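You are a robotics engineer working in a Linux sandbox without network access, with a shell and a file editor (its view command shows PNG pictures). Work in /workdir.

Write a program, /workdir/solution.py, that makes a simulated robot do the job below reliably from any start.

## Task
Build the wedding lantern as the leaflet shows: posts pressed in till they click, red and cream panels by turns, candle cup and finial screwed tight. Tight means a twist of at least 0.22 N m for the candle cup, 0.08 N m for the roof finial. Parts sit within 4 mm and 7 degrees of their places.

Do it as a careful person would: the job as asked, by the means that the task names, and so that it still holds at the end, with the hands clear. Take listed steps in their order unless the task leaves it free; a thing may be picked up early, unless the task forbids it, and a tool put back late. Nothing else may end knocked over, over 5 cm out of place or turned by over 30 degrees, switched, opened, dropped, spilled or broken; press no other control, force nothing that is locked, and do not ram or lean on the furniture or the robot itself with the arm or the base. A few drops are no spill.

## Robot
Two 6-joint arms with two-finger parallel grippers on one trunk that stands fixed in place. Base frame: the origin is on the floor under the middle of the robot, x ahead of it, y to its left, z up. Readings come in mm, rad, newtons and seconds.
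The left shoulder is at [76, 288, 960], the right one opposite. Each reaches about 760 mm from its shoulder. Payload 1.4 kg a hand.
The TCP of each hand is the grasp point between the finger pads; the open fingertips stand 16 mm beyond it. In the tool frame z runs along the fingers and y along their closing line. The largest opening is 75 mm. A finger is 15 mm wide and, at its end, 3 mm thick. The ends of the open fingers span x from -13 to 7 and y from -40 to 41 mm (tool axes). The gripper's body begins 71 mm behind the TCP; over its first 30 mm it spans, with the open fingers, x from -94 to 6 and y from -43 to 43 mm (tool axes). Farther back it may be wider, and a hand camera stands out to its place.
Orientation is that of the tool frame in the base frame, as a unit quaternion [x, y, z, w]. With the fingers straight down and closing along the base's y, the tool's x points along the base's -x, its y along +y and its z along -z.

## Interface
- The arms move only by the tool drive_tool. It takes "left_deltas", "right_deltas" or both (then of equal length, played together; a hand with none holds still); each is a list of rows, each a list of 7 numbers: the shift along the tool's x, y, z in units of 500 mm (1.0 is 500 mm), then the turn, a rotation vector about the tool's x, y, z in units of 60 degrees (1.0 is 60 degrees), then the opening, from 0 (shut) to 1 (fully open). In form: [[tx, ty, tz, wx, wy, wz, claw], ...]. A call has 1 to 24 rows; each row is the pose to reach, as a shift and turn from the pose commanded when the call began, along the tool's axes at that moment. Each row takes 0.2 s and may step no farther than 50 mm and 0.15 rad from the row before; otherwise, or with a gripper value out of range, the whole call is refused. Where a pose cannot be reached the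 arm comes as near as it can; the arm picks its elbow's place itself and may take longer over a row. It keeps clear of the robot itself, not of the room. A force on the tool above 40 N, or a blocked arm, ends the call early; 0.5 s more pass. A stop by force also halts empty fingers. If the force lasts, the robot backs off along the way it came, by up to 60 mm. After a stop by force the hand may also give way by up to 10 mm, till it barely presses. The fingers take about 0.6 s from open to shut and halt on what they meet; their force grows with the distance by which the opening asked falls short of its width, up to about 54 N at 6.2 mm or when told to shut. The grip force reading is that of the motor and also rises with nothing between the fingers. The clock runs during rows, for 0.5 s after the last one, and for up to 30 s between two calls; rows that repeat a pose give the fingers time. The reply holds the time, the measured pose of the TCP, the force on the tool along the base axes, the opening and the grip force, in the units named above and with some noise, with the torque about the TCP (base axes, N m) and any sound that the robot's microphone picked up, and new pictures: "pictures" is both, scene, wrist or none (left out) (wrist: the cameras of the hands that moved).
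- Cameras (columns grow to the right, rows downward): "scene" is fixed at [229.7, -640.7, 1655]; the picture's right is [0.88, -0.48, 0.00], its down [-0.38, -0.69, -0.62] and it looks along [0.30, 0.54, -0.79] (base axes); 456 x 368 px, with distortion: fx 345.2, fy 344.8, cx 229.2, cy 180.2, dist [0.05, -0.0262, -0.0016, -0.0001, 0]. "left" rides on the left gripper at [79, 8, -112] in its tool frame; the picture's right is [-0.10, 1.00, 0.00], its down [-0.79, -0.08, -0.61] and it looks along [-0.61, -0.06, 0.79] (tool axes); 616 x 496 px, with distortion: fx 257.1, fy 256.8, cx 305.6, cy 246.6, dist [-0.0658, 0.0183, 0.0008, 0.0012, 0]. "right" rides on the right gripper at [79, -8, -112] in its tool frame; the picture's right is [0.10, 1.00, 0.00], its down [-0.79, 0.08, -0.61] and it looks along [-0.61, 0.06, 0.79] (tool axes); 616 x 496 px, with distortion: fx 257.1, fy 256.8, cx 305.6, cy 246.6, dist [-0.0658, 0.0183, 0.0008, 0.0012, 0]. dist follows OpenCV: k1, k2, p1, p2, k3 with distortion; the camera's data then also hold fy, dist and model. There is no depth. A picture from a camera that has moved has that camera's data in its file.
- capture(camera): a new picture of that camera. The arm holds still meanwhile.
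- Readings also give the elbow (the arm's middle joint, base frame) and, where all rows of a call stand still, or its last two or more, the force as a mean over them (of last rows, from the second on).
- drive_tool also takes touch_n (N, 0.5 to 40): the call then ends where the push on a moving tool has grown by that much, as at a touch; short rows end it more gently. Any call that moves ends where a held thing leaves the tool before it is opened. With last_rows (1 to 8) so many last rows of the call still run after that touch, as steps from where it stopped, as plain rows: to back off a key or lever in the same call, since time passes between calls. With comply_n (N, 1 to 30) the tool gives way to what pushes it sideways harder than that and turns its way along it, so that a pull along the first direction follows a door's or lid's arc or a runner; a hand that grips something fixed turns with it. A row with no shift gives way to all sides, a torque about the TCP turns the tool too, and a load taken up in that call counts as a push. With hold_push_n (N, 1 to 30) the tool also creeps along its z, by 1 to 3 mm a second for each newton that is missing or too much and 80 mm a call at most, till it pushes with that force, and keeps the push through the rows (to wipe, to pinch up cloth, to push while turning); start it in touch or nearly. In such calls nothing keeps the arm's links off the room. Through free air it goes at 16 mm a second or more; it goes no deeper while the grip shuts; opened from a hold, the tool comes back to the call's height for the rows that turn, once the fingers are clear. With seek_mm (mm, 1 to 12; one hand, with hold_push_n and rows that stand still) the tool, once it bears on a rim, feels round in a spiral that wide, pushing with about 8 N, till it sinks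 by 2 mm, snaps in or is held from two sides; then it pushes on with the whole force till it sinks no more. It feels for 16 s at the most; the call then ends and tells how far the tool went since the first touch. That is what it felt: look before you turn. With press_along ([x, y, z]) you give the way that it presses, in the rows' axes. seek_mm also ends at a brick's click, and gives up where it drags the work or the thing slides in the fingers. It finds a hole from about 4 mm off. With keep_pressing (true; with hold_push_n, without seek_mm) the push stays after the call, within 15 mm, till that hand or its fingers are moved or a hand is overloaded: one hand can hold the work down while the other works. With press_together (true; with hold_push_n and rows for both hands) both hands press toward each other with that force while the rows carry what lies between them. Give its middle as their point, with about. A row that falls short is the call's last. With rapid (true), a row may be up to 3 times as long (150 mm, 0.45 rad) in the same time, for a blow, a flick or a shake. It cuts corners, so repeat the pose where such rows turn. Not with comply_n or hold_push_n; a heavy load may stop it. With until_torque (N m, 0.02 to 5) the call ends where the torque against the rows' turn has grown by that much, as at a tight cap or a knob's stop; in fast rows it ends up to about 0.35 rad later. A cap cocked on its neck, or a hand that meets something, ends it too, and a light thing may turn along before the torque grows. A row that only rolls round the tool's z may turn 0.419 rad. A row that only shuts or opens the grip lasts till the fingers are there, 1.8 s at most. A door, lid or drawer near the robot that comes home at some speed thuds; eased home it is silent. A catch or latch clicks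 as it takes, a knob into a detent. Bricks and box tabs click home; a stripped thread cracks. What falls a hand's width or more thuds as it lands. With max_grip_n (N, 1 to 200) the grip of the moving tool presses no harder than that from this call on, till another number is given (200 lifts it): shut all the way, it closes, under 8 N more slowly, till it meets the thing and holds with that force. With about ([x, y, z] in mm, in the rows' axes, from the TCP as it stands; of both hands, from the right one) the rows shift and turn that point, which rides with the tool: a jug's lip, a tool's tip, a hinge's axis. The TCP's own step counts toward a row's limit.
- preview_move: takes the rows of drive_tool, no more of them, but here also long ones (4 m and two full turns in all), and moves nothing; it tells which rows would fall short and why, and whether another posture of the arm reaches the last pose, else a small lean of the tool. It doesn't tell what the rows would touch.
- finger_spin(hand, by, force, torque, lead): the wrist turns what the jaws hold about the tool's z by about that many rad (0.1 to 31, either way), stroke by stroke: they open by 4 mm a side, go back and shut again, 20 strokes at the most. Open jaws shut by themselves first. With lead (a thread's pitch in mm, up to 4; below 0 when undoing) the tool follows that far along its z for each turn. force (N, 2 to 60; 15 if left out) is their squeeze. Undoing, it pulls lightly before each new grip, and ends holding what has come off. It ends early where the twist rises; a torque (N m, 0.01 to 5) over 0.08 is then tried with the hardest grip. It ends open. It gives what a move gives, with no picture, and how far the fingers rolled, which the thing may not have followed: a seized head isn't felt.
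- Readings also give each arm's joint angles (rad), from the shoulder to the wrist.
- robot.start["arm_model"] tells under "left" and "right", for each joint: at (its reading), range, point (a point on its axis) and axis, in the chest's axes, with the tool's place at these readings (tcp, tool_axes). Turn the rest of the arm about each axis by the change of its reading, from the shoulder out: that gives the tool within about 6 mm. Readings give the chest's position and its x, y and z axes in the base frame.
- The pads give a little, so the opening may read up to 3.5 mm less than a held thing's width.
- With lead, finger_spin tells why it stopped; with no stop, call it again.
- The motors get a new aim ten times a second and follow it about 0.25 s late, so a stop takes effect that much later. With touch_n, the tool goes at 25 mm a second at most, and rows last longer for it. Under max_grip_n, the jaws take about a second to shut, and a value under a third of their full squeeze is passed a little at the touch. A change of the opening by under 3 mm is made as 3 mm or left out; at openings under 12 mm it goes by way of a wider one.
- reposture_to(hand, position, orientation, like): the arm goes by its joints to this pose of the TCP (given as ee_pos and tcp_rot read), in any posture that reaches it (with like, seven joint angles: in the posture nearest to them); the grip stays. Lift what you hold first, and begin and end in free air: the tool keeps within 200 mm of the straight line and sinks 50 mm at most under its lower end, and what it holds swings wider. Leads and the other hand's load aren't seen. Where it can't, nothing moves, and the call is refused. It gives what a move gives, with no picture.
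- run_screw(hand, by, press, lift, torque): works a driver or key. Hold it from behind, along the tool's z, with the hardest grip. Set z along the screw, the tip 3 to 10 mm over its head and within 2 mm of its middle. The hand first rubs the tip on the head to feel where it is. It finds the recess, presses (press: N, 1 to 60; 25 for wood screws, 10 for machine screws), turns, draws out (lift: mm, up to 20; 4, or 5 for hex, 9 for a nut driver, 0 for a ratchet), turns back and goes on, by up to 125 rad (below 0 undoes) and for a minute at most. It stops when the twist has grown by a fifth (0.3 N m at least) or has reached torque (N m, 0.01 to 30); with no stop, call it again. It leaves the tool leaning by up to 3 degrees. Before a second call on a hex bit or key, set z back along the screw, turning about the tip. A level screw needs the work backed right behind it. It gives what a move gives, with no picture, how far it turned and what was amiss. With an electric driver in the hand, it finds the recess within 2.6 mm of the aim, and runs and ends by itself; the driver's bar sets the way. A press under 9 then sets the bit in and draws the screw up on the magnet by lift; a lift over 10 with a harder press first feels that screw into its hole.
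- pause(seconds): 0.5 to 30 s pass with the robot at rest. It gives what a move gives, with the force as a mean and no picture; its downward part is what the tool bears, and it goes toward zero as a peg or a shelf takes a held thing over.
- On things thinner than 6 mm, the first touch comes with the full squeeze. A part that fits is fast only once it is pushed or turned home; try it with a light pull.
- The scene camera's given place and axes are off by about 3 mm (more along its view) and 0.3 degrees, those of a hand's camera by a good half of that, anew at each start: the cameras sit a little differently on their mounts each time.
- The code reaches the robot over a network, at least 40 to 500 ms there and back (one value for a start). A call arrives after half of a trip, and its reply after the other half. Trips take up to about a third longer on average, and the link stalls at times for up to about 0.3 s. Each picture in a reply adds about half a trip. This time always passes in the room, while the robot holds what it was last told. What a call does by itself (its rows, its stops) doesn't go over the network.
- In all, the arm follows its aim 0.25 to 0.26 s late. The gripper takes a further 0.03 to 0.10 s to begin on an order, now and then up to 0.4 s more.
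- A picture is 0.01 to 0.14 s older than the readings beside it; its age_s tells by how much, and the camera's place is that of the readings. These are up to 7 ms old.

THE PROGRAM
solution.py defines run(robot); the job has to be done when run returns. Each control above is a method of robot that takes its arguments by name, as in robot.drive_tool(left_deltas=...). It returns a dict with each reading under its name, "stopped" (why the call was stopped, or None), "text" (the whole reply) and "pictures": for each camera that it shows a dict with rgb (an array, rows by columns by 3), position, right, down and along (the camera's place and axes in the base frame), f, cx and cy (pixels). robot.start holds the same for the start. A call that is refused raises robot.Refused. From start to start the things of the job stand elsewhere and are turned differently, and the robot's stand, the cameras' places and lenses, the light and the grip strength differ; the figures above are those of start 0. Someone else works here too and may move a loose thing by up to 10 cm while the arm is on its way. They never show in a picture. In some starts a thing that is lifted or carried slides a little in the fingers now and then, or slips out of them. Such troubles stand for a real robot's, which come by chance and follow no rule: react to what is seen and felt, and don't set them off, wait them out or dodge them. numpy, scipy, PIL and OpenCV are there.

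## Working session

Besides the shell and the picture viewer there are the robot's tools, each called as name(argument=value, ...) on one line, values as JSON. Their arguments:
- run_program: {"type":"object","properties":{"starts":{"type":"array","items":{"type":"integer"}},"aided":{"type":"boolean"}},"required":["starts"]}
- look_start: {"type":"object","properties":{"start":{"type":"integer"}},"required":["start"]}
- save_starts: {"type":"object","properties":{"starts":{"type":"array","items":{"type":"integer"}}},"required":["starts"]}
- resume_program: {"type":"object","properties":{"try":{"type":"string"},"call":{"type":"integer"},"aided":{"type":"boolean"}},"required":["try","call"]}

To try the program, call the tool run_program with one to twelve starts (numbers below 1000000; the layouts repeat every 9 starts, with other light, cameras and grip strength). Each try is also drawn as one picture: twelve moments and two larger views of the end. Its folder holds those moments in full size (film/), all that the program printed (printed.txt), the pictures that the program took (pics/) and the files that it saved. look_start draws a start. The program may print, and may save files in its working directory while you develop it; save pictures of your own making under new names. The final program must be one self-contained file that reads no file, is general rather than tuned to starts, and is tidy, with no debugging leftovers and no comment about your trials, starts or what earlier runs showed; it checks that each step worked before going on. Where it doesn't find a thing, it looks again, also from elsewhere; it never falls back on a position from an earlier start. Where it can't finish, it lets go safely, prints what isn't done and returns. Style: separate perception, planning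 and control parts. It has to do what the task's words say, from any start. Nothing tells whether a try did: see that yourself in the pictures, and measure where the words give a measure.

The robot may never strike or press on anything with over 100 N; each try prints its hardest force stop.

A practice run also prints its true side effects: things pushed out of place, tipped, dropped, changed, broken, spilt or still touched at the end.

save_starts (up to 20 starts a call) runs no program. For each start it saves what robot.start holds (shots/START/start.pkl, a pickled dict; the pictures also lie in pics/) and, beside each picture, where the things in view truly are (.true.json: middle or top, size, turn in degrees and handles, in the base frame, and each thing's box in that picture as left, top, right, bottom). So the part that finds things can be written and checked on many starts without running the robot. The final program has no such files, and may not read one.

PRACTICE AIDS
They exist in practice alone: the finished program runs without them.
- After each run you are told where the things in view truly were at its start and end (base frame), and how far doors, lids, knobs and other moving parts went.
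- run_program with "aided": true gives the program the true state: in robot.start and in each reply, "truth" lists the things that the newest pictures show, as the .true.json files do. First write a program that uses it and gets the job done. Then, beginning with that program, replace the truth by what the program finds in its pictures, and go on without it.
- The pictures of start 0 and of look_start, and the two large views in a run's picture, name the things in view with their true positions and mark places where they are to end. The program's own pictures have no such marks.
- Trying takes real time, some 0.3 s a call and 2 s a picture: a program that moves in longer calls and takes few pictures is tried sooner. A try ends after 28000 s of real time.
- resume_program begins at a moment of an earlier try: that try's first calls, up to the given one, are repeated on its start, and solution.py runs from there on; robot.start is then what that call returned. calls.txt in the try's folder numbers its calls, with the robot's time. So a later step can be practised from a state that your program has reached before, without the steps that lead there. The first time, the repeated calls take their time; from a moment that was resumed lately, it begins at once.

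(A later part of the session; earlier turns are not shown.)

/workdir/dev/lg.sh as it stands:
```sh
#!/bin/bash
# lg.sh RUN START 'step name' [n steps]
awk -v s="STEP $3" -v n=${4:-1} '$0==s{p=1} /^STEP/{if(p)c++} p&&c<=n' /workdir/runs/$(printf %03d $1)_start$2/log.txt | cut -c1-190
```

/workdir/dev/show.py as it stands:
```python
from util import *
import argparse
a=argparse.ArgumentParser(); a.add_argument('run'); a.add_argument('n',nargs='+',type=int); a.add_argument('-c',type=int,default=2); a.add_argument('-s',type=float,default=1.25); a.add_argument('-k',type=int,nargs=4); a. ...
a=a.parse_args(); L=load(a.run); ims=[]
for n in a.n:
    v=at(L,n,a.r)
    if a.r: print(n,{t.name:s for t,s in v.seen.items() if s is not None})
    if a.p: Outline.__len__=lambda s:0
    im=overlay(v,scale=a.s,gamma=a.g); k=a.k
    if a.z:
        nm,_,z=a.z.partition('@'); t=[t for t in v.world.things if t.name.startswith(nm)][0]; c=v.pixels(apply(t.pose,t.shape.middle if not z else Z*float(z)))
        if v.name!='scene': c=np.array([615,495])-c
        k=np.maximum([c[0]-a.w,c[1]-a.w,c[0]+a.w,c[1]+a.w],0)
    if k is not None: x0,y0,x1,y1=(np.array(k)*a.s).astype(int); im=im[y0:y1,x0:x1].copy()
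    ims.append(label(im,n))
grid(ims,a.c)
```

run_program(starts=[10,11,12,13,14,15,16,17,18], aided=true)

```text
start 10: the program ran to its end; ended at 758 s after 374 calls; force stops 0; side effects: none; picture: runs/025_start10/film.png
truly, at the start (base frame, mm): lantern deck middle [561.0, 153.0, 756.0], turned -98.0 degrees; battery candle middle [491.0, -55.0, 768.0], turned -98.0 degrees; wedding panel middle [497.0, -194.0, 803.0], turned -103.0 degrees; blossom panel middle [461.0, -351.0, 803.0], turned -103.0 degrees; wedding panel middle [485.0, -246.0, 803.0], turned -103.0 degrees; blossom panel middle [449.0, -404.0, 803.0], turned -103.0 degrees; wedding panel middle [473.0, -299.0, 803.0], turned -103.0 degrees; blossom panel middle [436.0, -457.0, 803.0], turned -103.0 degrees; lantern crown middle [623.0, 361.0, 748.0], turned -122.0 degrees; lantern roof middle [719.0, 133.0, 772.0], turned -97.0 degrees; candle cup middle [482.0, 8.0, 754.0], turned -101.0 degrees; lantern post middle [567.0, -210.0, 818.0], turned -103.0 degrees; lantern post middle [554.0, -262.0, 818.0], turned -103.0 degrees; lantern post middle [542.0, -315.0, 818.0], turned -103.0 degrees; lantern post middle [530.0, -367.0, 818.0], turned -103.0 degrees; lantern post middle [518.0, -420.0, 818.0], turned -103.0 degrees
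truly, at the end (base frame, mm): lantern deck middle [588.0, -55.0, 786.0], turned -134.0 degrees; battery candle middle [537.0, 97.0, 768.0], turned -95.0 degrees; wedding panel middle [497.0, -194.0, 803.0], turned -103.0 degrees; blossom panel middle [461.0, -351.0, 803.0], turned -103.0 degrees; wedding panel middle [485.0, -246.0, 803.0], turned -103.0 degrees; blossom panel middle [449.0, -404.0, 803.0], turned -103.0 degrees; wedding panel middle [473.0, -299.0, 803.0], turned -103.0 degrees; blossom panel middle [436.0, -457.0, 803.0], turned -103.0 degrees; lantern crown middle [623.0, 361.0, 748.0], turned -122.0 degrees; lantern roof middle [719.0, 133.0, 772.0], turned -97.0 degrees; candle cup middle [588.0, -55.0, 817.0], turned -149.0 degrees; lantern post middle [567.0, -210.0, 818.0], turned -103.0 degrees; lantern post middle [554.0, -262.0, 818.0], turned -103.0 degrees; lantern post middle [542.0, -315.0, 818.0], turned -103.0 degrees; lantern post middle [530.0, -367.0, 818.0], turned -103.0 degrees; lantern post middle [518.0, -420.0, 818.0], turned -103.0 degrees
FAILED the candle

start 11: the program ran to its end; ended at 1723 s after 927 calls; force stops 0; side effects: none; picture: runs/025_start11/film.png
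truly, at the start (base frame, mm): lantern deck middle [486.0, 120.0, 756.0], turned -97.0 degrees; battery candle middle [584.0, 36.0, 768.0], turned -113.0 degrees; wedding panel middle [440.0, -194.0, 803.0], turned -91.0 degrees; blossom panel middle [439.0, -356.0, 803.0], turned -91.0 degrees; wedding panel middle [440.0, -248.0, 803.0], turned -91.0 degrees; blossom panel middle [438.0, -410.0, 803.0], turned -91.0 degrees; wedding panel middle [439.0, -302.0, 803.0], turned -91.0 degrees; blossom panel middle [438.0, -464.0, 803.0], turned -91.0 degrees; lantern crown middle [528.0, 313.0, 748.0], turned -109.0 degrees; lantern roof middle [686.0, 192.0, 772.0], turned -99.0 degrees; candle cup middle [424.0, 10.0, 754.0], turned -104.0 degrees; lantern post middle [511.0, -194.0, 818.0], turned -91.0 degrees; lantern post middle [511.0, -248.0, 818.0], turned -91.0 degrees; lantern post middle [510.0, -302.0, 818.0], turned -91.0 degrees; lantern post middle [510.0, -356.0, 818.0], turned -91.0 degrees; lantern post middle [509.0, -410.0, 818.0], turned -91.0 degrees
truly, at the end (base frame, mm): lantern deck middle [448.0, -58.0, 786.0], turned -148.0 degrees; wedding panel middle [498.0, -56.0, 833.0], turned 2.0 degrees; blossom panel middle [477.0, -103.0, 833.0], turned -58.0 degrees; wedding panel middle [426.0, -99.0, 833.0], turned -118.0 degrees; blossom panel middle [472.0, -14.0, 833.0], turned -118.0 degrees; wedding panel middle [423.0, -18.0, 833.0], turned -58.0 degrees; blossom panel middle [395.0, -60.0, 833.0], turned 2.0 degrees; lantern crown middle [448.0, -58.0, 901.0], turned -149.0 degrees; lantern roof middle [448.0, -58.0, 933.0], turned -151.0 degrees; candle cup middle [449.0, -58.0, 817.0], turned -145.0 degrees; lantern post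 middle [500.0, -85.0, 841.0], turned -66.0 degrees; lantern post middle [446.0, 0.0, 841.0], turned -58.0 degrees; lantern post middle [451.0, -116.0, 841.0], turned -57.0 degrees; lantern post middle [397.0, -31.0, 841.0], turned -38.0 degrees; lantern post middle [399.0, -89.0, 841.0], turned -48.0 degrees; roof finial middle [448.0, -58.0, 974.0], turned -115.0 degrees

start 12: the program ran to its end; ended at 1410 s after 865 calls; force stops 0; side effects: none; picture: runs/025_start12/film.png
truly, at the start (base frame, mm): lantern deck middle [499.0, 119.0, 756.0], turned -108.0 degrees; battery candle middle [461.0, -57.0, 768.0], turned -100.0 degrees; wedding panel middle [548.0, -308.0, 803.0], turned -122.0 degrees; blossom panel middle [463.0, -446.0, 803.0], turned -122.0 degrees; wedding panel middle [520.0, -354.0, 803.0], turned -122.0 degrees; blossom panel middle [434.0, -492.0, 803.0], turned -122.0 degrees; wedding panel middle [491.0, -400.0, 803.0], turned -122.0 degrees; blossom panel middle [406.0, -538.0, 803.0], turned -122.0 degrees; lantern crown middle [535.0, 305.0, 748.0], turned -93.0 degrees; lantern roof middle [685.0, 157.0, 772.0], turned -100.0 degrees; candle cup middle [465.0, -1.0, 754.0], turned -86.0 degrees; lantern post middle [608.0, -346.0, 818.0], turned -122.0 degrees; lantern post middle [580.0, -391.0, 818.0], turned -122.0 degrees; lantern post middle [552.0, -437.0, 818.0], turned -122.0 degrees; lantern post middle [523.0, -483.0, 818.0], turned -122.0 degrees; lantern post middle [495.0, -529.0, 818.0], turned -122.0 degrees
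truly, at the end (base frame, mm): lantern deck middle [497.0, -105.0, 786.0], turned -156.0 degrees; wedding panel middle [545.0, -110.0, 833.0], turned -6.0 degrees; blossom panel middle [519.0, -154.0, 833.0], turned -66.0 degrees; wedding panel middle [467.0, -146.0, 833.0], turned -125.0 degrees; blossom panel middle [444.0, -100.0, 833.0], turned -6.0 degrees; lantern crown middle [497.0, -105.0, 901.0], turned -157.0 degrees; lantern roof middle [497.0, -105.0, 933.0], turned -159.0 degrees; candle cup middle [496.0, -105.0, 817.0], turned -127.0 degrees; lantern post middle [544.0, -139.0, 841.0], turned -86.0 degrees; lantern post middle [450.0, -71.0, 841.0], turned -77.0 degrees; lantern post middle [491.0, -163.0, 841.0], turned -76.0 degrees; lantern post middle [444.0, -129.0, 841.0], turned -56.0 degrees; roof finial middle [497.0, -105.0, 974.0], turned -59.0 degrees; panel rack middle [501.0, -438.0, 753.0], turned -122.0 degrees; lantern foot middle [496.0, -105.0, 776.0], turned -100.0 degrees

start 13: the program ran to its end; ended at 1911 s after 990 calls; force stops 0; side effects: none; picture: runs/025_start13/film.png
truly, at the start (base frame, mm): lantern deck middle [506.0, 119.0, 756.0], turned -87.0 degrees; battery candle middle [453.0, -72.0, 768.0], turned -114.0 degrees; wedding panel middle [482.0, -224.0, 803.0], turned -111.0 degrees; blossom panel middle [424.0, -375.0, 803.0], turned -111.0 degrees; wedding panel middle [462.0, -275.0, 803.0], turned -111.0 degrees; blossom panel middle [404.0, -426.0, 803.0], turned -111.0 degrees; wedding panel middle [443.0, -325.0, 803.0], turned -111.0 degrees; blossom panel middle [385.0, -476.0, 803.0], turned -111.0 degrees; lantern crown middle [546.0, 323.0, 748.0], turned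 -112.0 degrees; lantern roof middle [722.0, 147.0, 772.0], turned -76.0 degrees; candle cup middle [461.0, -2.0, 754.0], turned -83.0 degrees; lantern post middle [548.0, -250.0, 818.0], turned -111.0 degrees; lantern post middle [529.0, -300.0, 818.0], turned -111.0 degrees; lantern post middle [509.0, -350.0, 818.0], turned -111.0 degrees; lantern post middle [490.0, -401.0, 818.0], turned -111.0 degrees; lantern post middle [471.0, -451.0, 818.0], turned -111.0 degrees
truly, at the end (base frame, mm): lantern deck middle [466.0, -64.0, 786.0], turned -90.0 degrees; wedding panel middle [517.0, -63.0, 833.0], turned 0.0 degrees; blossom panel middle [494.0, -110.0, 833.0], turned -60.0 degrees; wedding panel middle [441.0, -108.0, 833.0], turned -119.0 degrees; blossom panel middle [490.0, -23.0, 833.0], turned -120.0 degrees; wedding panel middle [440.0, -18.0, 833.0], turned -60.0 degrees; blossom panel middle [419.0, -65.0, 833.0], turned 0.0 degrees; lantern crown middle [466.0, -64.0, 901.0], turned -150.0 degrees; lantern roof middle [466.0, -64.0, 933.0], turned -92.0 degrees; candle cup middle [467.0, -64.0, 817.0], turned -102.0 degrees; lantern post middle [516.0, -35.0, 841.0], turned -59.0 degrees; lantern post middle [517.0, -93.0, 841.0], turned -89.0 degrees; lantern post middle [466.0, -6.0, 841.0], turned -71.0 degrees; lantern post middle [467.0, -122.0, 841.0], turned -82.0 degrees; lantern post middle [416.0, -35.0, 841.0], turned -60.0 degrees; lantern post middle [416.0, -93.0, 841.0], turned -79.0 degrees

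start 14: the program ran to its end; ended at 98 s after 43 calls; force stops 0; side effects: none; picture: runs/025_start14/film.png
truly, at the start (base frame, mm): lantern deck middle [565.0, 73.0, 756.0], turned -109.0 degrees; battery candle middle [462.0, -116.0, 768.0], turned -118.0 degrees; wedding panel middle [441.0, -232.0, 803.0], turned -101.0 degrees; blossom panel middle [410.0, -391.0, 803.0], turned -101.0 degrees; wedding panel middle [431.0, -285.0, 803.0], turned -101.0 degrees; blossom panel middle [400.0, -444.0, 803.0], turned -101.0 degrees; wedding panel middle [420.0, -338.0, 803.0], turned -101.0 degrees; blossom panel middle [389.0, -497.0, 803.0], turned -101.0 degrees; lantern crown middle [635.0, 277.0, 748.0], turned -89.0 degrees; lantern roof middle [792.0, 138.0, 772.0], turned -109.0 degrees; candle cup middle [513.0, -51.0, 754.0], turned -86.0 degrees; lantern post middle [511.0, -245.0, 818.0], turned -101.0 degrees; lantern post middle [500.0, -298.0, 818.0], turned -101.0 degrees; lantern post middle [490.0, -351.0, 818.0], turned -101.0 degrees; lantern post middle [480.0, -404.0, 818.0], turned -101.0 degrees; lantern post middle [469.0, -457.0, 818.0], turned -101.0 degrees
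truly, at the end (base frame, mm): lantern deck middle [606.0, -151.0, 787.0], turned -156.0 degrees; battery candle middle [462.0, -116.0, 768.0], turned -118.0 degrees; wedding panel middle [447.0, -240.0, 803.0], turned -102.0 degrees; blossom panel middle [413.0, -398.0, 803.0], turned -102.0 degrees; wedding panel middle [436.0, -290.0, 803.0], turned -102.0 degrees; blossom panel middle [401.0, -450.0, 803.0], turned -102.0 degrees; wedding panel middle [425.0, -343.0, 803.0], turned -102.0 degrees; blossom panel middle [390.0, -501.0, 803.0], turned -102.0 degrees; lantern crown middle [635.0, 277.0, 748.0], turned -89.0 degrees; lantern roof middle [792.0, 138.0, 772.0], turned -109.0 degrees; candle cup middle [513.0, -51.0, 754.0], turned -86.0 degrees; lantern post middle [517.0, -253.0, 818.0], turned -102.0 degrees; lantern post middle [506.0, -306.0, 818.0], turned -102.0 degrees; lantern post middle [494.0, -358.0, 818.0], turned -102.0 degrees; lantern post middle [482.0, -411.0, 818.0], turned -102.0 degrees; lantern post middle [470.0, -463.0, 818.0], turned -102.0 degrees
FAILED the candle cup

start 15: the program ran to its end; ended at 1411 s after 866 calls; force stops 0; side effects: none; picture: runs/025_start15/film.png
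truly, at the start (base frame, mm): lantern deck middle [530.0, 160.0, 756.0], turned -100.0 degrees; battery candle middle [463.0, -132.0, 768.0], turned -93.0 degrees; wedding panel middle [467.0, -233.0, 803.0], turned -100.0 degrees; blossom panel middle [439.0, -393.0, 803.0], turned -100.0 degrees; wedding panel middle [457.0, -287.0, 803.0], turned -100.0 degrees; blossom panel middle [430.0, -446.0, 803.0], turned -100.0 degrees; wedding panel middle [448.0, -340.0, 803.0], turned -100.0 degrees; blossom panel middle [420.0, -499.0, 803.0], turned -100.0 degrees; lantern crown middle [551.0, 350.0, 748.0], turned -101.0 degrees; lantern roof middle [714.0, 213.0, 772.0], turned -92.0 degrees; candle cup middle [491.0, 22.0, 754.0], turned -110.0 degrees; lantern post middle [537.0, -246.0, 818.0], turned -100.0 degrees; lantern post middle [527.0, -299.0, 818.0], turned -100.0 degrees; lantern post middle [518.0, -352.0, 818.0], turned -100.0 degrees; lantern post middle [509.0, -405.0, 818.0], turned -100.0 degrees; lantern post middle [500.0, -459.0, 818.0], turned -100.0 degrees
truly, at the end (base frame, mm): lantern deck middle [479.0, -97.0, 786.0], turned -94.0 degrees; blossom panel middle [501.0, -142.0, 833.0], turned -63.0 degrees; wedding panel middle [449.0, -142.0, 833.0], turned -124.0 degrees; wedding panel middle [458.0, -55.0, 833.0], turned -64.0 degrees; blossom panel middle [431.0, -95.0, 833.0], turned -4.0 degrees; lantern crown middle [479.0, -97.0, 901.0], turned -155.0 degrees; lantern roof middle [479.0, -97.0, 933.0], turned -157.0 degrees; candle cup middle [479.0, -97.0, 817.0], turned -139.0 degrees; lantern post middle [527.0, -130.0, 841.0], turned -84.0 degrees; lantern post middle [475.0, -155.0, 841.0], turned -74.0 degrees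; lantern post middle [430.0, -65.0, 841.0], turned -39.0 degrees; lantern post middle [427.0, -123.0, 841.0], turned -44.0 degrees; roof finial middle [479.0, -97.0, 974.0], turned -81.0 degrees; panel rack middle [471.0, -371.0, 753.0], turned -100.0 degrees; lantern foot middle [479.0, -97.0, 776.0], turned -97.0 degrees

start 16: the program ran to its end; ended at 1633 s after 891 calls; force stops 0; side effects: none; picture: runs/025_start16/film.png
truly, at the start (base frame, mm): lantern deck middle [505.0, 165.0, 756.0], turned -95.0 degrees; battery candle middle [466.0, -32.0, 768.0], turned -92.0 degrees; wedding panel middle [530.0, -177.0, 803.0], turned -116.0 degrees; blossom panel middle [459.0, -322.0, 803.0], turned -116.0 degrees; wedding panel middle [506.0, -225.0, 803.0], turned -116.0 degrees; blossom panel middle [436.0, -371.0, 803.0], turned -116.0 degrees; wedding panel middle [483.0, -274.0, 803.0], turned -116.0 degrees; blossom panel middle [412.0, -420.0, 803.0], turned -116.0 degrees; lantern crown middle [513.0, 353.0, 748.0], turned -99.0 degrees; lantern roof middle [685.0, 207.0, 772.0], turned -94.0 degrees; candle cup middle [464.0, 31.0, 754.0], turned -70.0 degrees; lantern post middle [594.0, -208.0, 818.0], turned -116.0 degrees; lantern post middle [570.0, -256.0, 818.0], turned -116.0 degrees; lantern post middle [547.0, -305.0, 818.0], turned -116.0 degrees; lantern post middle [523.0, -353.0, 818.0], turned -116.0 degrees; lantern post middle [500.0, -402.0, 818.0], turned -116.0 degrees
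truly, at the end (base frame, mm): lantern deck middle [471.0, -45.0, 786.0], turned -92.0 degrees; wedding panel middle [521.0, -46.0, 833.0], turned -2.0 degrees; blossom panel middle [496.0, -92.0, 833.0], turned -62.0 degrees; wedding panel middle [444.0, -87.0, 833.0], turned -122.0 degrees; blossom panel middle [497.0, -2.0, 833.0], turned -122.0 degrees; blossom panel middle [419.0, -43.0, 833.0], turned -2.0 degrees; lantern crown middle [471.0, -45.0, 901.0], turned -153.0 degrees; lantern roof middle [471.0, -45.0, 933.0], turned -155.0 degrees; lantern post middle [522.0, -17.0, 841.0], turned -83.0 degrees; lantern post middle [473.0, 13.0, 841.0], turned -82.0 degrees; lantern post middle [520.0, -75.0, 841.0], turned -92.0 degrees; lantern post middle [421.0, -14.0, 841.0], turned -72.0 degrees; lantern post middle [469.0, -103.0, 841.0], turned -73.0 degrees; lantern post middle [419.0, -72.0, 841.0], turned -62.0 degrees; roof finial middle [471.0, -45.0, 974.0], turned -69.0 degrees; panel rack middle [496.0, -310.0, 753.0], turned -116.0 degrees

start 17: the program ran to its end; ended at 1772 s after 868 calls; force stops 0; side effects: none; picture: runs/025_start17/film.png
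truly, at the start (base frame, mm): lantern deck middle [491.0, 201.0, 756.0], turned -94.0 degrees; battery candle middle [461.0, -7.0, 768.0], turned -109.0 degrees; wedding panel middle [502.0, -159.0, 803.0], turned -93.0 degrees; blossom panel middle [492.0, -321.0, 803.0], turned -93.0 degrees; wedding panel middle [498.0, -213.0, 803.0], turned -93.0 degrees; blossom panel middle [489.0, -375.0, 803.0], turned -93.0 degrees; wedding panel middle [495.0, -267.0, 803.0], turned -93.0 degrees; blossom panel middle [485.0, -429.0, 803.0], turned -93.0 degrees; lantern crown middle [529.0, 404.0, 748.0], turned -90.0 degrees; lantern roof middle [742.0, 285.0, 772.0], turned -64.0 degrees; candle cup middle [476.0, 74.0, 754.0], turned -81.0 degrees; lantern post middle [572.0, -163.0, 818.0], turned -93.0 degrees; lantern post middle [569.0, -217.0, 818.0], turned -93.0 degrees; lantern post middle [566.0, -271.0, 818.0], turned -93.0 degrees; lantern post middle [563.0, -325.0, 818.0], turned -93.0 degrees; lantern post middle [560.0, -379.0, 818.0], turned -93.0 degrees
truly, at the end (base frame, mm): lantern deck middle [464.0, -36.0, 786.0], turned -87.0 degrees; wedding panel middle [514.0, -34.0, 833.0], turned 3.0 degrees; blossom panel middle [492.0, -81.0, 833.0], turned -57.0 degrees; wedding panel middle [442.0, -78.0, 833.0], turned -117.0 degrees; blossom panel middle [487.0, 9.0, 833.0], turned -117.0 degrees; wedding panel middle [437.0, 6.0, 833.0], turned -57.0 degrees; blossom panel middle [414.0, -39.0, 833.0], turned 3.0 degrees; lantern crown middle [464.0, -36.0, 901.0], turned -148.0 degrees; lantern roof middle [464.0, -36.0, 933.0], turned -90.0 degrees; candle cup middle [463.0, -36.0, 817.0], turned -117.0 degrees; lantern post middle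 [515.0, -63.0, 841.0], turned -67.0 degrees; lantern post middle [466.0, -94.0, 841.0], turned -66.0 degrees; lantern post middle [412.0, -10.0, 841.0], turned -47.0 degrees; lantern post middle [415.0, -67.0, 841.0], turned -47.0 degrees; roof finial middle [464.0, -36.0, 974.0], turned 4.0 degrees; panel rack middle [521.0, -296.0, 753.0], turned -93.0 degrees

start 18: the program ran to its end; ended at 1518 s after 879 calls; force stops 0; side effects: none; picture: runs/025_start18/film.png
truly, at the start (base frame, mm): lantern deck middle [533.0, 154.0, 756.0], turned -98.0 degrees; battery candle middle [460.0, -56.0, 768.0], turned -119.0 degrees; wedding panel middle [477.0, -225.0, 803.0], turned -90.0 degrees; blossom panel middle [476.0, -387.0, 803.0], turned -90.0 degrees; wedding panel middle [477.0, -279.0, 803.0], turned -90.0 degrees; blossom panel middle [476.0, -441.0, 803.0], turned -90.0 degrees; wedding panel middle [476.0, -333.0, 803.0], turned -90.0 degrees; blossom panel middle [475.0, -495.0, 803.0], turned -90.0 degrees; lantern crown middle [661.0, 361.0, 748.0], turned -98.0 degrees; lantern roof middle [696.0, 180.0, 772.0], turned -96.0 degrees; candle cup middle [493.0, 36.0, 754.0], turned -108.0 degrees; lantern post middle [548.0, -226.0, 818.0], turned -90.0 degrees; lantern post middle [548.0, -280.0, 818.0], turned -90.0 degrees; lantern post middle [547.0, -334.0, 818.0], turned -90.0 degrees; lantern post middle [547.0, -388.0, 818.0], turned -90.0 degrees; lantern post middle [547.0, -442.0, 818.0], turned -90.0 degrees
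truly, at the end (base frame, mm): lantern deck middle [490.0, -79.0, 786.0], turned -93.0 degrees; wedding panel middle [540.0, -81.0, 833.0], turned -2.0 degrees; blossom panel middle [511.0, -121.0, 833.0], turned -63.0 degrees; wedding panel middle [462.0, -121.0, 833.0], turned -122.0 degrees; blossom panel middle [519.0, -34.0, 833.0], turned -123.0 degrees; blossom panel middle [439.0, -77.0, 833.0], turned -2.0 degrees; lantern crown middle [489.0, -80.0, 901.0], turned -153.0 degrees; lantern roof middle [489.0, -80.0, 933.0], turned -155.0 degrees; candle cup middle [490.0, -80.0, 817.0], turned -136.0 degrees; lantern post middle [541.0, -53.0, 841.0], turned -53.0 degrees; lantern post middle [539.0, -111.0, 841.0], turned -73.0 degrees; lantern post middle [441.0, -48.0, 841.0], turned -40.0 degrees; lantern post middle [487.0, -137.0, 841.0], turned -53.0 degrees; lantern post middle [438.0, -106.0, 841.0], turned -43.0 degrees; roof finial middle [489.0, -80.0, 974.0], turned -73.0 degrees; panel rack middle [504.0, -360.0, 753.0], turned -90.0 degrees
```

```bash
cd /workdir/dev; for s in 10 11 12 13 14 15 16 17 18; do echo "== $s"; grep -E "^[a-z][a-z0-9 ]*: |FAILED|Trace|^   #[0-9]+ .*(left|slip|thud|crack|stop)" ../runs/025_start$s/log.txt | grep -v "snap" | cut -c1-170 | uniq -c; done
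```

```text
== 10
      1 the candle: the foot isn't where it was
      7 the candle: the foot isn't found
      1 FAILED the candle
== 11
      1    #29 drive_tool stopped in row 7 (right hand): the held thing left the tool; the commanded pose is now the measured one []
      1 the deck: stopped in row 7 (right hand): the held thing left the tool; the commanded pose is now the measured one
      1 the candle cup: the candle cup isn't where it was
      1 the candle: the candle doesn't go in
== 12
      1 post 1: the post 1 doesn't go in
== 13
      2 finding the parts: not found: candle cup
      1 the deck: the foot isn't where it was
      1 post 3: the post 3 doesn't go in
      2 cream panel 1: the cream panel 1 doesn't go in
== 14
      1 the candle cup: the fingers missed the candle cup
      7 the candle cup: no grip reaches the candle cup
      1 FAILED the candle cup
== 15
      1 the candle: the candle doesn't go in
      1 post 5: the post 5 doesn't line up
== 16
      1 cream panel 1: the cream panel 1 doesn't go in
      1 the roof: the roof doesn't go in
== 17
      1 the deck: the deck isn't where it was
      1 bringing the lantern within reach: the finial isn't where it was
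      1    #195 drive_tool stopped in row 6 (right hand): the held thing left the tool; the commanded pose is now the measured one []
      1 bringing the lantern within reach: stopped in row 6 (right hand): the held thing left the tool; the commanded pose is now the measured one
      1 red panel 1: the red panel 1 isn't where it was
== 18
      1 finding the parts: not found: candle cup
```

```bash
cd /workdir/dev; ./lg.sh 25 10 'the candle' | head -70; cat ../runs/025_start14/log.txt | cut -c1-190 | head -60
```

```text
STEP the candle
  look #184 right candle True n55 a0.93 d[ 0.7 -3.1 -2.1] seen 3 missed ['deck', 'candle cup'] 0.2s
  look #186 right candle True n56 a0.75 d[-0.7  1.   0.7] seen 3 missed ['deck', 'candle cup'] 0.2s
  look #191 right seen 1 missed ['deck', 'candle cup'] 0.2s
     slip? [(np.float64(0.64), 47)] [19.5 0.0 30.1 | 48.3 -132.7 -17.6]
     held [20.3 -0.1 28.5 | 47.7 -131.3 -18.4] 29.8
  look #192 right candle cup False n76 a0.25 d[-0.  -0.  -0.1] candle True n47 a0.62 d[-0.1 -0.   0.1] seen 2 missed ['candle cup', 'deck'] 0.2s
the candle: the foot isn't where it was
  look #196 right seen 2 missed [] 0.2s
  look #198 right seen 4 missed [] 0.2s
  look #201 left seen 2 missed [] 0.1s
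  look #204 right seen 9 missed [] 0.2s
  look #206 right seen 4 missed [] 0.2s
  look #209 left seen 1 missed [] 0.1s
  look #212 right seen 15 missed [] 0.3s
  look #215 left seen 1 missed [] 0.1s
  look #217 left seen 1 missed [] 0.1s
the candle: the foot isn't found
  look #219 right seen 13 missed [] 0.3s
  look #222 right seen 4 missed [] 0.2s
  look #225 left seen 2 missed [] 0.1s
  look #228 right seen 9 missed [] 0.2s
  look #230 right seen 4 missed [] 0.2s
  look #233 left seen 1 missed [] 0.1s
  look #236 right seen 15 missed [] 0.3s
  look #239 left seen 1 missed [] 0.1s
  look #241 left seen 1 missed [] 0.1s
the candle: the foot isn't found
  look #243 right seen 13 missed [] 0.3s
  look #246 right seen 4 missed [] 0.2s
  look #249 left seen 2 missed [] 0.2s
  look #252 right seen 9 missed [] 0.2s
  look #254 right seen 4 missed [] 0.1s
  look #257 left seen 1 missed [] 0.1s
  look #260 right seen 15 missed [] 0.3s
  look #263 left seen 1 missed [] 0.1s
  look #265 left seen 1 missed [] 0.1s
the candle: the foot isn't found
  look #267 right seen 13 missed [] 0.3s
  look #270 right seen 4 missed [] 0.2s
  look #273 left seen 2 missed [] 0.1s
  look #276 right seen 9 missed [] 0.2s
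  look #278 right seen 4 missed [] 0.2s
  look #281 left seen 1 missed [] 0.1s
  look #284 right seen 15 missed [] 0.3s
  look #287 left seen 1 missed [] 0.1s
  look #289 left seen 1 missed [] 0.1s
the candle: the foot isn't found
  look #291 right seen 14 missed [] 0.3s
  look #294 right seen 4 missed [] 0.2s
  look #297 left seen 2 missed [] 0.1s
  look #300 right seen 9 missed [] 0.2s
  look #302 right seen 4 missed [] 0.2s
  look #305 left seen 1 missed [] 0.1s
  look #308 right seen 15 missed [] 0.3s
  look #311 left seen 0 missed [] 0.0s
  look #313 left seen 1 missed [] 0.1s
the candle: the foot isn't found
  look #315 right seen 15 missed [] 0.3s
  look #318 right seen 4 missed [] 0.2s
  look #321 left seen 2 missed [] 0.1s
  look #324 right seen 10 missed [] 0.3s
  look #326 right seen 4 missed [] 0.2s
  look #329 left seen 1 missed [] 0.1s
  look #332 right seen 15 missed [] 0.3s
  look #335 left seen 1 missed [] 0.1s
  look #337 left seen 1 missed [] 0.1s
the candle: the foot isn't found
  look #339 right seen 13 missed [] 0.3s
  look #342 right seen 4 missed [] 0.2s
STEP finding the parts
  look #5 left seen 1 missed [] 0.1s
  look #8 right seen 8 missed ['finial'] 0.3s
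  look #10 right seen 3 missed [] 0.2s
== checkpoint s0 call 10 t 17.1 25.0
   cpu 5.8 22:33:10
STEP the deck
  look #13 right deck True n235 a0.99 d[3.  3.6 5.2] seen 3 missed [] 0.2s
  look #15 right deck True n205 a0.97 d[ 1.5 -1.8  0.3] seen 3 missed [] 0.2s
  look #20 right seen 1 missed [] 0.1s
     held [21.4 0.1 28.8 | 45.5 -128.8 -18.4] 29.4
  look #21 right foot True n33 a0.97 d[0. 0. 0.] deck True n200 a0.98 d[-0. -0.  0.] seen 2 missed [] 0.2s
     miss 3.61 [-4.6 4.1 0.6 | 0.3 1.5 -58.6] slack 0.12
  look #23 right foot True n33 a0.96 d[ 0.2 -0.8  0.1] deck True n200 a0.97 d[-0. -0.  0.] seen 3 missed [] 0.2s
     miss 2.03 [-3.3 1.1 -2.9 | 0.2 0.9 -59.6] slack 0.18
  look #25 right foot True n34 a0.90 d[ 0.2 -0.8  0.4] deck True n201 a0.99 d[0. 0. 0.] seen 3 missed [] 0.2s
     miss 0.96 [-1.2 0.6 -2.6 | 0.4 0.5 -59.6] slack 0.21
  look #27 right foot True n30 a0.55 d[-4.8 -0.5  1.2] deck True n201 a1.00 d[-0.  0. -0.] seen 3 missed [] 0.2s
     offset [3.1 -0.6 33.3 | 0.3 -0.5 -59.2] [ 1.6  1.2 -2. ]
  look #29 right foot False n49 a0.31 d[-1.   0.3 -0.8] deck True n194 a0.99 d[-0. -0. -0.] seen 2 missed ['foot'] 0.2s
     offset [-0.4 -0.9 0.5 | 0.2 -0.0 -59.6] [-1.2  0.2 -0.3]
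  look #32 right foot None n17 a0.59 d[-0.2 -0.8 -0.2] seen 1 missed [] 0.1s
== checkpoint s1 call 32 t 17.1 61.5
   cpu 2.7 22:34:00
STEP the candle cup
  look #35 right candle cup True n87 a0.27 d[-3.4 -3.6  0.3] seen 6 missed ['finial'] 0.4s
  look #37 right candle cup True n87 a0.44 d[ 0.1 -1.2 -1.1] seen 3 missed ['rack', 'post 2', 'red panel 1', 'red panel 2', 'finial'] 0.3s
the candle cup: the fingers missed the candle cup
the candle cup: no grip reaches the candle cup
the candle cup: no grip reaches the candle cup
the candle cup: no grip reaches the candle cup
the candle cup: no grip reaches the candle cup
the candle cup: no grip reaches the candle cup
the candle cup: no grip reaches the candle cup
the candle cup: no grip reaches the candle cup
FAILED the candle cup
STEP end
```

View /workdir/runs/025_start12/film.png

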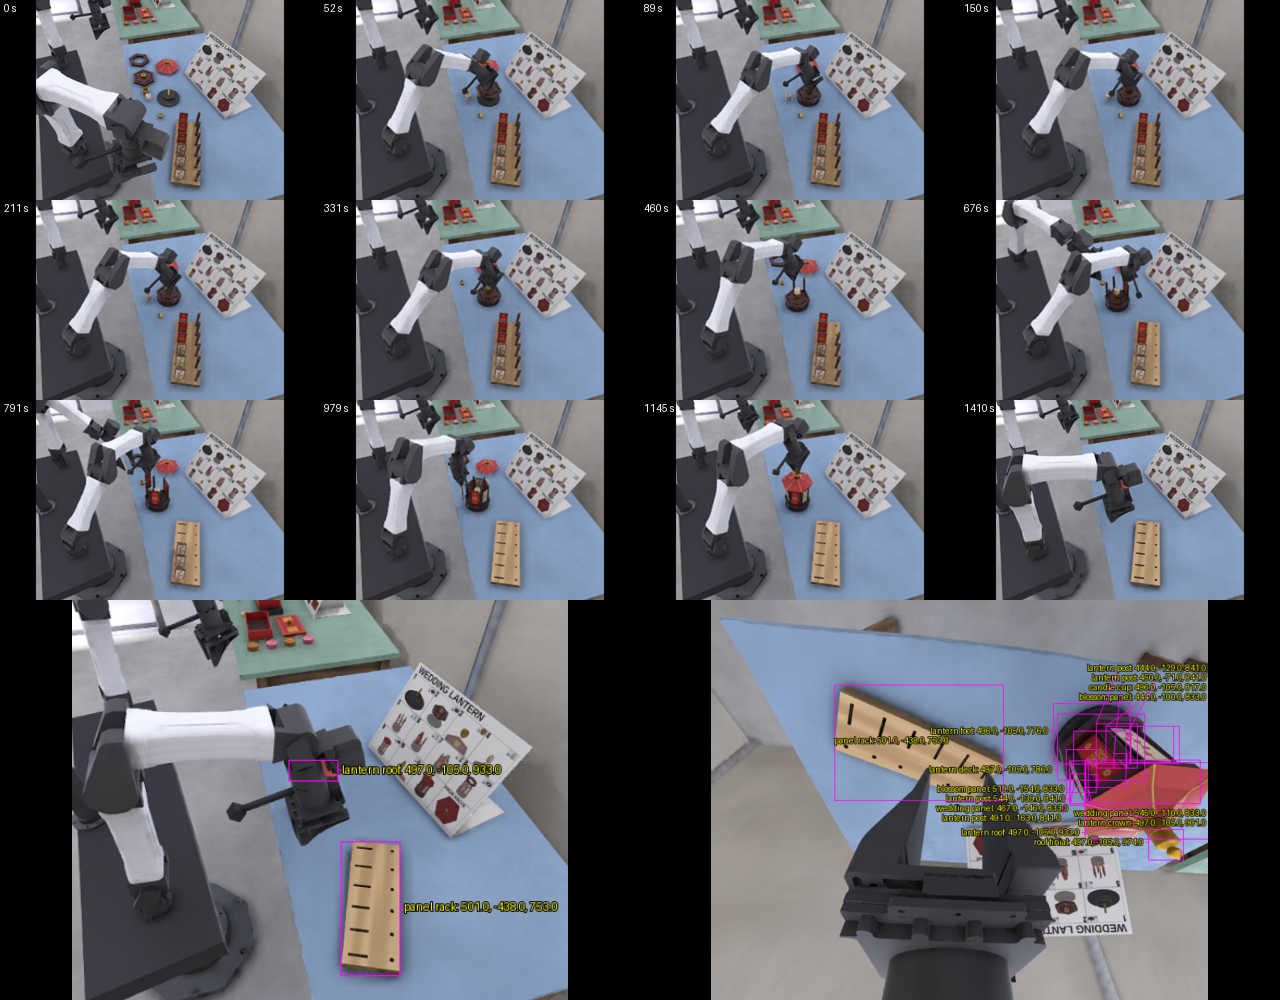

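```bash
cd /workdir/dev; export OMP_NUM_THREADS=1; ./lg.sh 25 10 'the candle cup' | tail -32; python3 show.py 25.10 181 184 192 198 -s 1.0; for s in 11 12 13 15 16 17 18; do echo "== $s"; ./lg.sh 25 $s 'the finial' | grep -E "height|twist|RAMP|stroke|#[0-9]+ drive" | awk '/height/{printf " |h%s", $2; next} /twist/{printf " %s", $2; next} {printf "\n%s\n", $0}' | sed 's/ 0\.\([0-9]*\)/ \1/g; s/ -0\.\([0-9]*\)/ -\1/g' | sed -E 's/( -?0[0-9]){6,}/ .../g'; echo; done
```

```text
      twist 0.07 [0.17, 0.12, 0.13] [ 6.1 -7.9 -0.2]
      twist 0.04 [-0.06, 0.17, 0.07] [ 0.1 -1.8  2.1]
      twist -0.02 [0.18, 0.09, 0.05] [ 6.4 -6.4 -0.2]
      twist -0.01 [0.25, 0.03, 0.06] [ 5.9 -6.   1. ]
      twist -0.01 [0.1, 0.15, 0.03] [ 2.7 -3.6  1. ]
      twist -0.02 [0.06, 0.1, 0.01] [ 6.7 -5.2  0.2]
      twist -0.02 [0.07, 0.05, 0.06] [ 5.1 -5.3  0.9]
      twist -0.00 [0.12, 0.06, 0.09] [ 3.2 -4.9  0.9]
      twist -0.01 [-0.03, -0.02, 0.07] [ 0.7 -3.7 -0.6]
      twist -0.03 [-0.07, -0.27, 0.07] [-0.6 -3.9  0. ]
      twist -0.03 [0.07, -0.06, 0.03] [-1.  -2.1  0.6]
      twist -0.01 [-0.18, -0.15, 0.08] [-1.9 -2.  -0.3]
      twist 0.01 [0.03, -0.09, 0.09] [-3.8 -1.8  0. ]
      twist -0.00 [-0.03, -0.03, 0.06] [-3.5 -3.8 -0.3]
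      twist -0.03 [-0.05, -0.28, 0.06] [-7.5 -1.8 -0.9]
      twist 0.09 [-0.04, -0.37, 0.28] [-1.9 -5.1  0.8]
  look #162 left deck True n207 a0.78 d[-6.  -4.1 -0.4] candle cup True n48 a0.89 d[-5.9 -4.2 -0.7] seen 3 missed [] 0.2s
   height 0.21 [590.6 -100.3 769.5 | 0.1 0.0 8.3]
      twist 0.14 [0.34, -0.02, 0.27] [ 1.3 -3.8 -1. ]
      twist 0.20 [0.25, 0.0, 0.35] [ 5.  -6.5 -0.2]
      twist 0.25 [0.2, 0.09, 0.39] [ 2.9 -6.1  0.7]
      twist 0.20 [0.34, -0.02, 0.33] [ 8.4 -8.7 -1.9]
      twist 0.11 [0.34, -0.11, 0.28] [ 4.8 -6.3 -0.6]
      twist 0.30 [0.34, -0.08, 0.5] [ 1.5 -5.6 -0.2]
      twist 0.33 [0.34, 0.0, 0.51] [-1.5 -2.4  1.2]
      twist 0.35 [0.05, -0.25, 0.55] [-7.2  1.4  0. ]
      twist 0.36 [0.25, 0.1, 0.52] [-5.4  1.1  1.8]
      twist 0.41 [0.23, 0.11, 0.58] [-1.4 -1.8  0.7]
      twist 0.41 [0.2, -0.08, 0.53] [-8.1  4.1  3. ]
  look #179 left deck False n202 a0.16 d[ 8.4 -2.2  0.8] candle cup False n97 a0.32 d[ 8.1 -2.1  0.8] seen 5 missed ['deck', 'candle cup', 'red panel 1'] 0.3s
== checkpoint s2 call 179 t 301.0 109.7
   cpu 6.2 22:39:36
== 11

   stroke right 110 25
 |h7.90 |h7.37 |h6.73 |h6.07 |h5.27 |h4.58 |h3.99 |h3.29 |h2.70 |h2.33 ... |h2.07 ... |h1.64 ... |h1.31 ... 10 15 16 15 14 35
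RAMP

   stroke right 110 25
 |h0.08 37 41 48 45 38 30 26 30
== 12

   stroke right 110 25
 |h8.18 |h7.65 |h7.08 |h6.42 |h5.78 |h5.01 |h4.21 |h3.54 |h2.89 |h2.26 ... |h1.78 ... |h1.47 ... 13 13 17 18 23 36
RAMP

   stroke right 110 25
 |h0.10 30 24 20 20 31 40 38 47
== 13

   stroke right 110 25
 |h8.21 |h7.74 |h7.20 |h6.60 |h5.90 |h5.18 |h4.48 |h3.74 |h2.97 |h2.35 ... |h1.80 ... |h1.51 ... 11 08 16 17 16 34
RAMP

   stroke right 110 20
 |h0.16 22 28 29 36 42 37 16 11
== 15

   stroke right 110 25
 |h8.00 |h7.45 |h7.01 |h6.26 |h5.54 |h4.98 |h4.12 |h3.41 |h2.95 |h2.51 |h2.02 ... |h1.59 ... |h1.34 ... 10 12 14 14 18 40
RAMP

   stroke right 110 25
 |h0.16 19 35 45 48 41 32 27 15
== 16

   stroke right 110 30
 |h7.88 |h7.39 |h6.71 |h6.25 |h5.38 |h4.69 |h4.01 |h3.25 |h2.84 |h2.56 |h2.13 ... |h1.83 ... 10 ... |h1.33 ... 13 15 16 20 42
RAMP

   stroke right 110 25
 |h0.06 37 47 52 45 40 35 30 35
== 17

   stroke right 110 30
 |h7.55 |h7.21 |h6.62 |h6.20 |h5.50 |h4.75 |h4.02 |h3.30 |h2.83 |h2.53 |h2.20 06 08 04 08 09 10 07 10 11 06 11 09 06 06 10 09 10 07 09 08 08 06 |h1.95 06 06 07 08 10 09 05 07 10 09 07 08 09 06 12 09 09 08 10 09 10 08 |h1.45 08 10 ... 10 11 14 15 17 20 40
RAMP

   stroke right 110 30
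 |h-0.02 28 26 39 40 45 53
== 18

   stroke right 110 25
 |h7.69 |h7.45 |h7.01 |h6.34 |h5.88 |h5.20 |h4.59 |h3.66 |h2.89 |h2.31 ... |h1.79 ... |h1.27 ... 18 13 24 40
RAMP

   stroke right 110 25
 |h0.21 33 45 48 44 38 33 40 21Traceback (most recent call last):
  File "/workdir/dev/show.py", line 6, in <module>
    v=at(L,n,a.r)
  File "/workdir/dev/util.py", line 51, in at
    l=L['by'][n]; w=L['w']; restore(w,l['snap']); w.belief.covariance=w.belief.covariance.astype(float); v=View(w,l['name'],l['pic'])
      ~~~~~~~^^^
  File "/workdir/dev/util.py", line 46, in __getitem__
    l=pickle.load(open(s.d+'/looks/%04d.pkl'%n,'rb')); l['pic']['rgb']=cv2.imdecode(l['pic']['rgb'],1); return l
                  ~~~~^^^^^^^^^^^^^^^^^^^^^^^^^^^^^^
FileNotFoundError: [Errno 2] No such file or directory: '/workdir/runs/025_start10/looks/0181.pkl'
```

View /workdir/view/a.png

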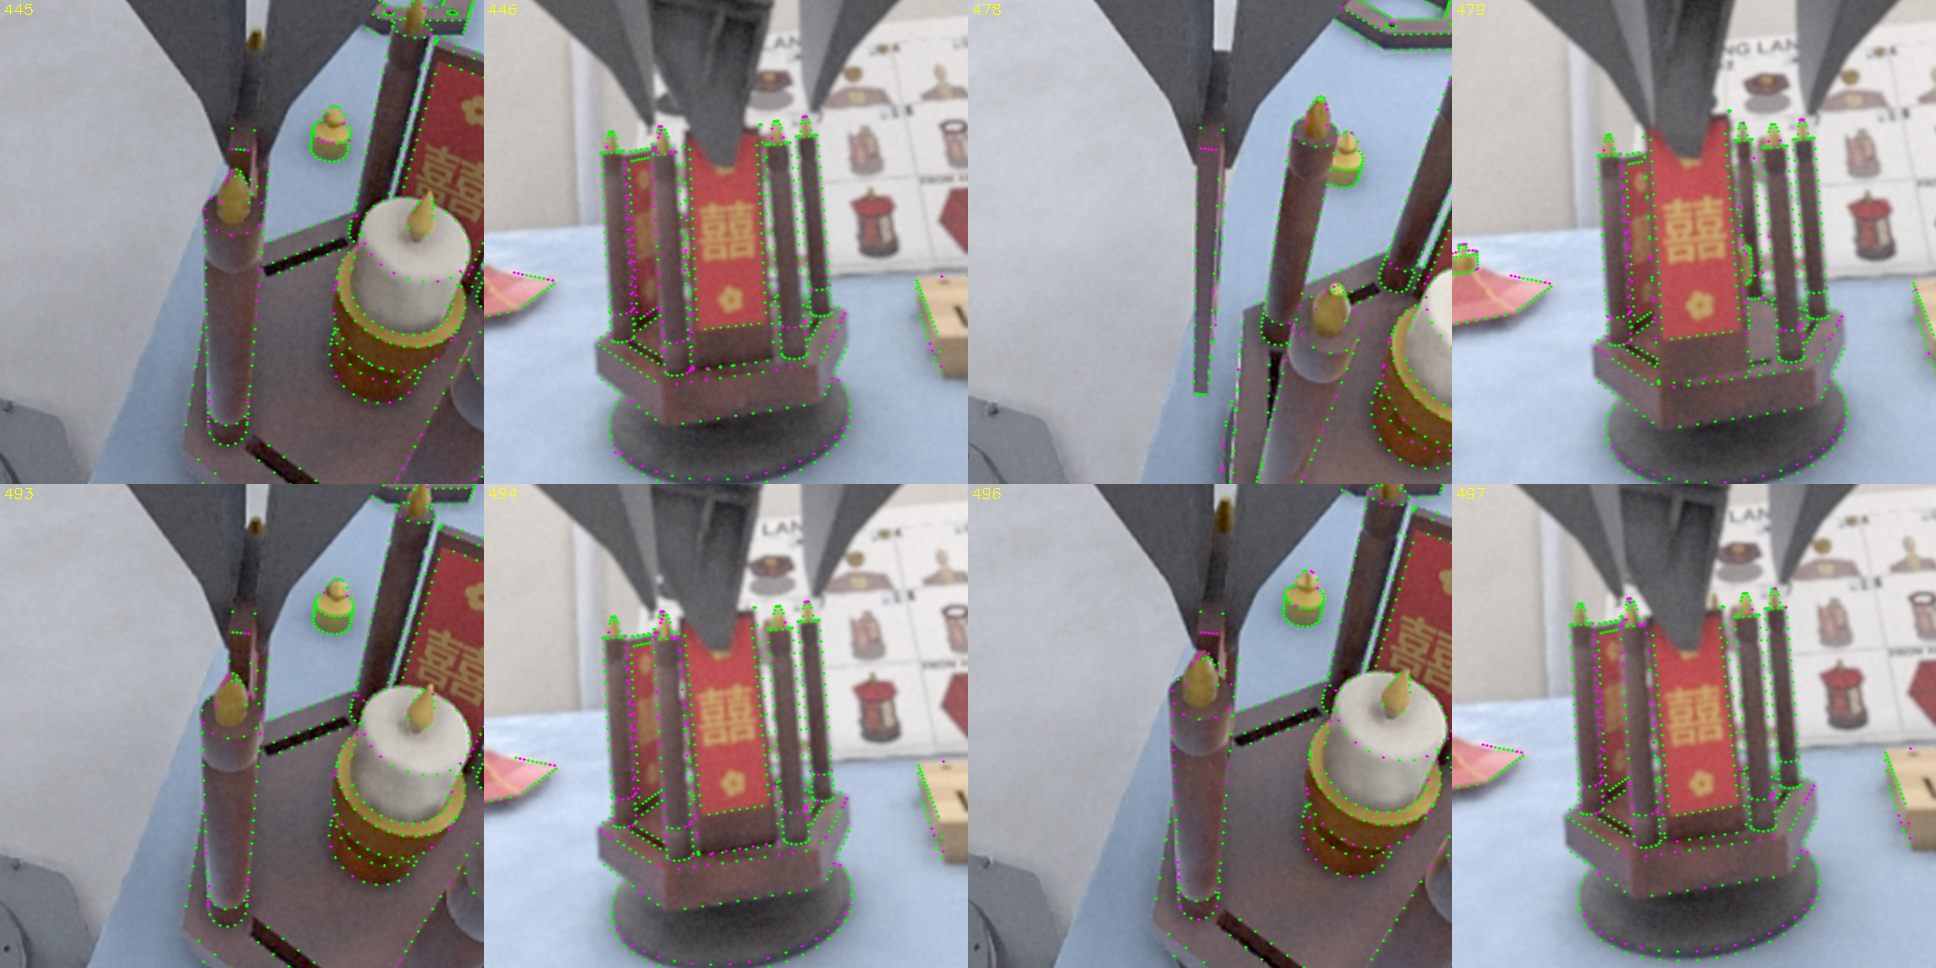

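```bash
cd /workdir/dev; export OMP_NUM_THREADS=1; for s in 10 11 12 13 15 16 17 18; do echo "== $s"; ./lg.sh 25 $s 'the candle cup' | grep -E "height|stroke" | awk '/stroke/{print; next} {printf "%s:%s,%s,%s ", $2,$3,$4,$9}'; echo; done; python3 show.py 25.10 162 179 192 198 -s 1.0; cp ../view/a.png ../view/b.png; python3 show.py 25.14 5 8 10 35 -s 1.0
```

```text
== 10
   stroke left 80 60
4.86:[618.8,-72.8,27.4] 4.48:[618.4,-72.8,27.6] 3.94:[618.4,-73.3,26.5] 3.42:[618.4,-74.9,25.1] 2.88:[617.7,-78.5,22.3] 2.43:[611.9,-86.3,17.6] 1.96:[609.7,-93.0,13.7] 1.65:[608.6,-95.6,10.2] 1.36:[606.7,-97.8,9.6] 1.02:[605.6,-98.8,9.7] 0.74:[595.7,-98.8,10.8] 0.45:[593.3,-99.6,9.5] 0.21:[590.6,-100.3,8.3] 
== 11
   stroke left 110 60
4.90:[566.1,-83.5,-28.4] 4.24:[566.6,-83.9,-28.5] 3.59:[566.7,-83.9,-28.5] 2.84:[566.7,-84.0,-28.5] 2.10:[567.1,-83.8,-28.6] 1.33:[567.1,-83.9,-28.5] 0.87:[567.2,-84.0,-28.6] 0.47:[567.5,-84.1,-28.7] 0.15:[567.7,-84.2,-28.8] 
== 12
   stroke right 110 30
4.54:[568.3,-100.4,-35.2] 4.23:[568.7,-100.3,-35.1] 3.54:[569.0,-100.4,-35.0] 2.82:[569.0,-100.4,-35.0] 2.09:[569.2,-100.6,-35.0] 1.31:[569.3,-100.6,-35.0] 0.80:[569.3,-100.6,-35.1] 0.47:[569.4,-100.7,-35.0] 0.07:[569.5,-100.7,-35.0] 
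== 13
   stroke right 100 25
4.72:[561.0,-102.1,30.2] 4.32:[561.0,-102.2,30.2] 3.75:[561.0,-102.2,30.3] 3.03:[561.0,-102.1,30.2] 2.32:[561.2,-102.3,30.3] 1.64:[561.3,-102.4,30.3] 1.20:[561.5,-102.6,30.3] 0.85:[561.3,-102.5,30.3] 0.49:[561.5,-102.6,30.3] 0.12:[561.6,-102.8,30.3] 
== 15
   stroke right 85 50
4.95:[603.0,-55.6,26.7] 4.57:[603.2,-55.6,26.7] 4.32:[603.3,-55.6,26.8] 3.98:[603.3,-55.7,26.6] 3.47:[603.4,-55.6,26.7] 2.65:[603.5,-55.6,26.7] 2.19:[603.6,-55.6,26.7] 1.63:[603.5,-55.6,26.7] 1.26:[603.3,-55.6,26.7] 0.88:[603.6,-55.8,26.8] 0.52:[603.6,-55.7,26.8] 
== 16
   stroke left 110 60
4.83:[575.7,-51.4,32.0] 4.29:[575.7,-51.6,32.1] 3.54:[575.5,-51.9,32.2] 2.85:[575.2,-52.4,32.2] 2.05:[575.3,-52.4,32.1] 1.25:[575.0,-52.9,32.1] 0.75:[574.7,-53.3,32.0] 0.47:[574.6,-53.5,32.1] 0.08:[574.4,-53.9,32.1] 
== 17
   stroke left 110 45
4.87:[583.5,13.0,28.9] 4.47:[583.5,12.9,28.7] 3.79:[583.6,12.7,28.7] 3.07:[583.7,12.7,28.7] 2.34:[583.9,12.7,28.8] 1.61:[584.0,12.6,28.8] 1.15:[584.1,12.4,28.9] 0.73:[584.2,12.3,28.9] 0.35:[584.4,12.3,28.9] 
== 18
   stroke right 80 35
4.83:[587.5,-67.1,28.0] 4.44:[587.7,-67.2,28.1] 3.91:[587.8,-67.3,28.1] 3.43:[587.8,-67.4,28.1] 2.88:[587.8,-67.5,28.1] 2.35:[587.7,-67.4,28.1] 1.77:[587.8,-67.5,28.2] 1.37:[587.8,-67.7,28.1] 1.19:[587.9,-67.8,28.2] 0.88:[587.9,-67.9,28.2] 0.61:[587.9,-67.9,28.2] 0.31:[588.0,-68.1,28.2] 0.08:[588.0,-68.2,28.2] 
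```

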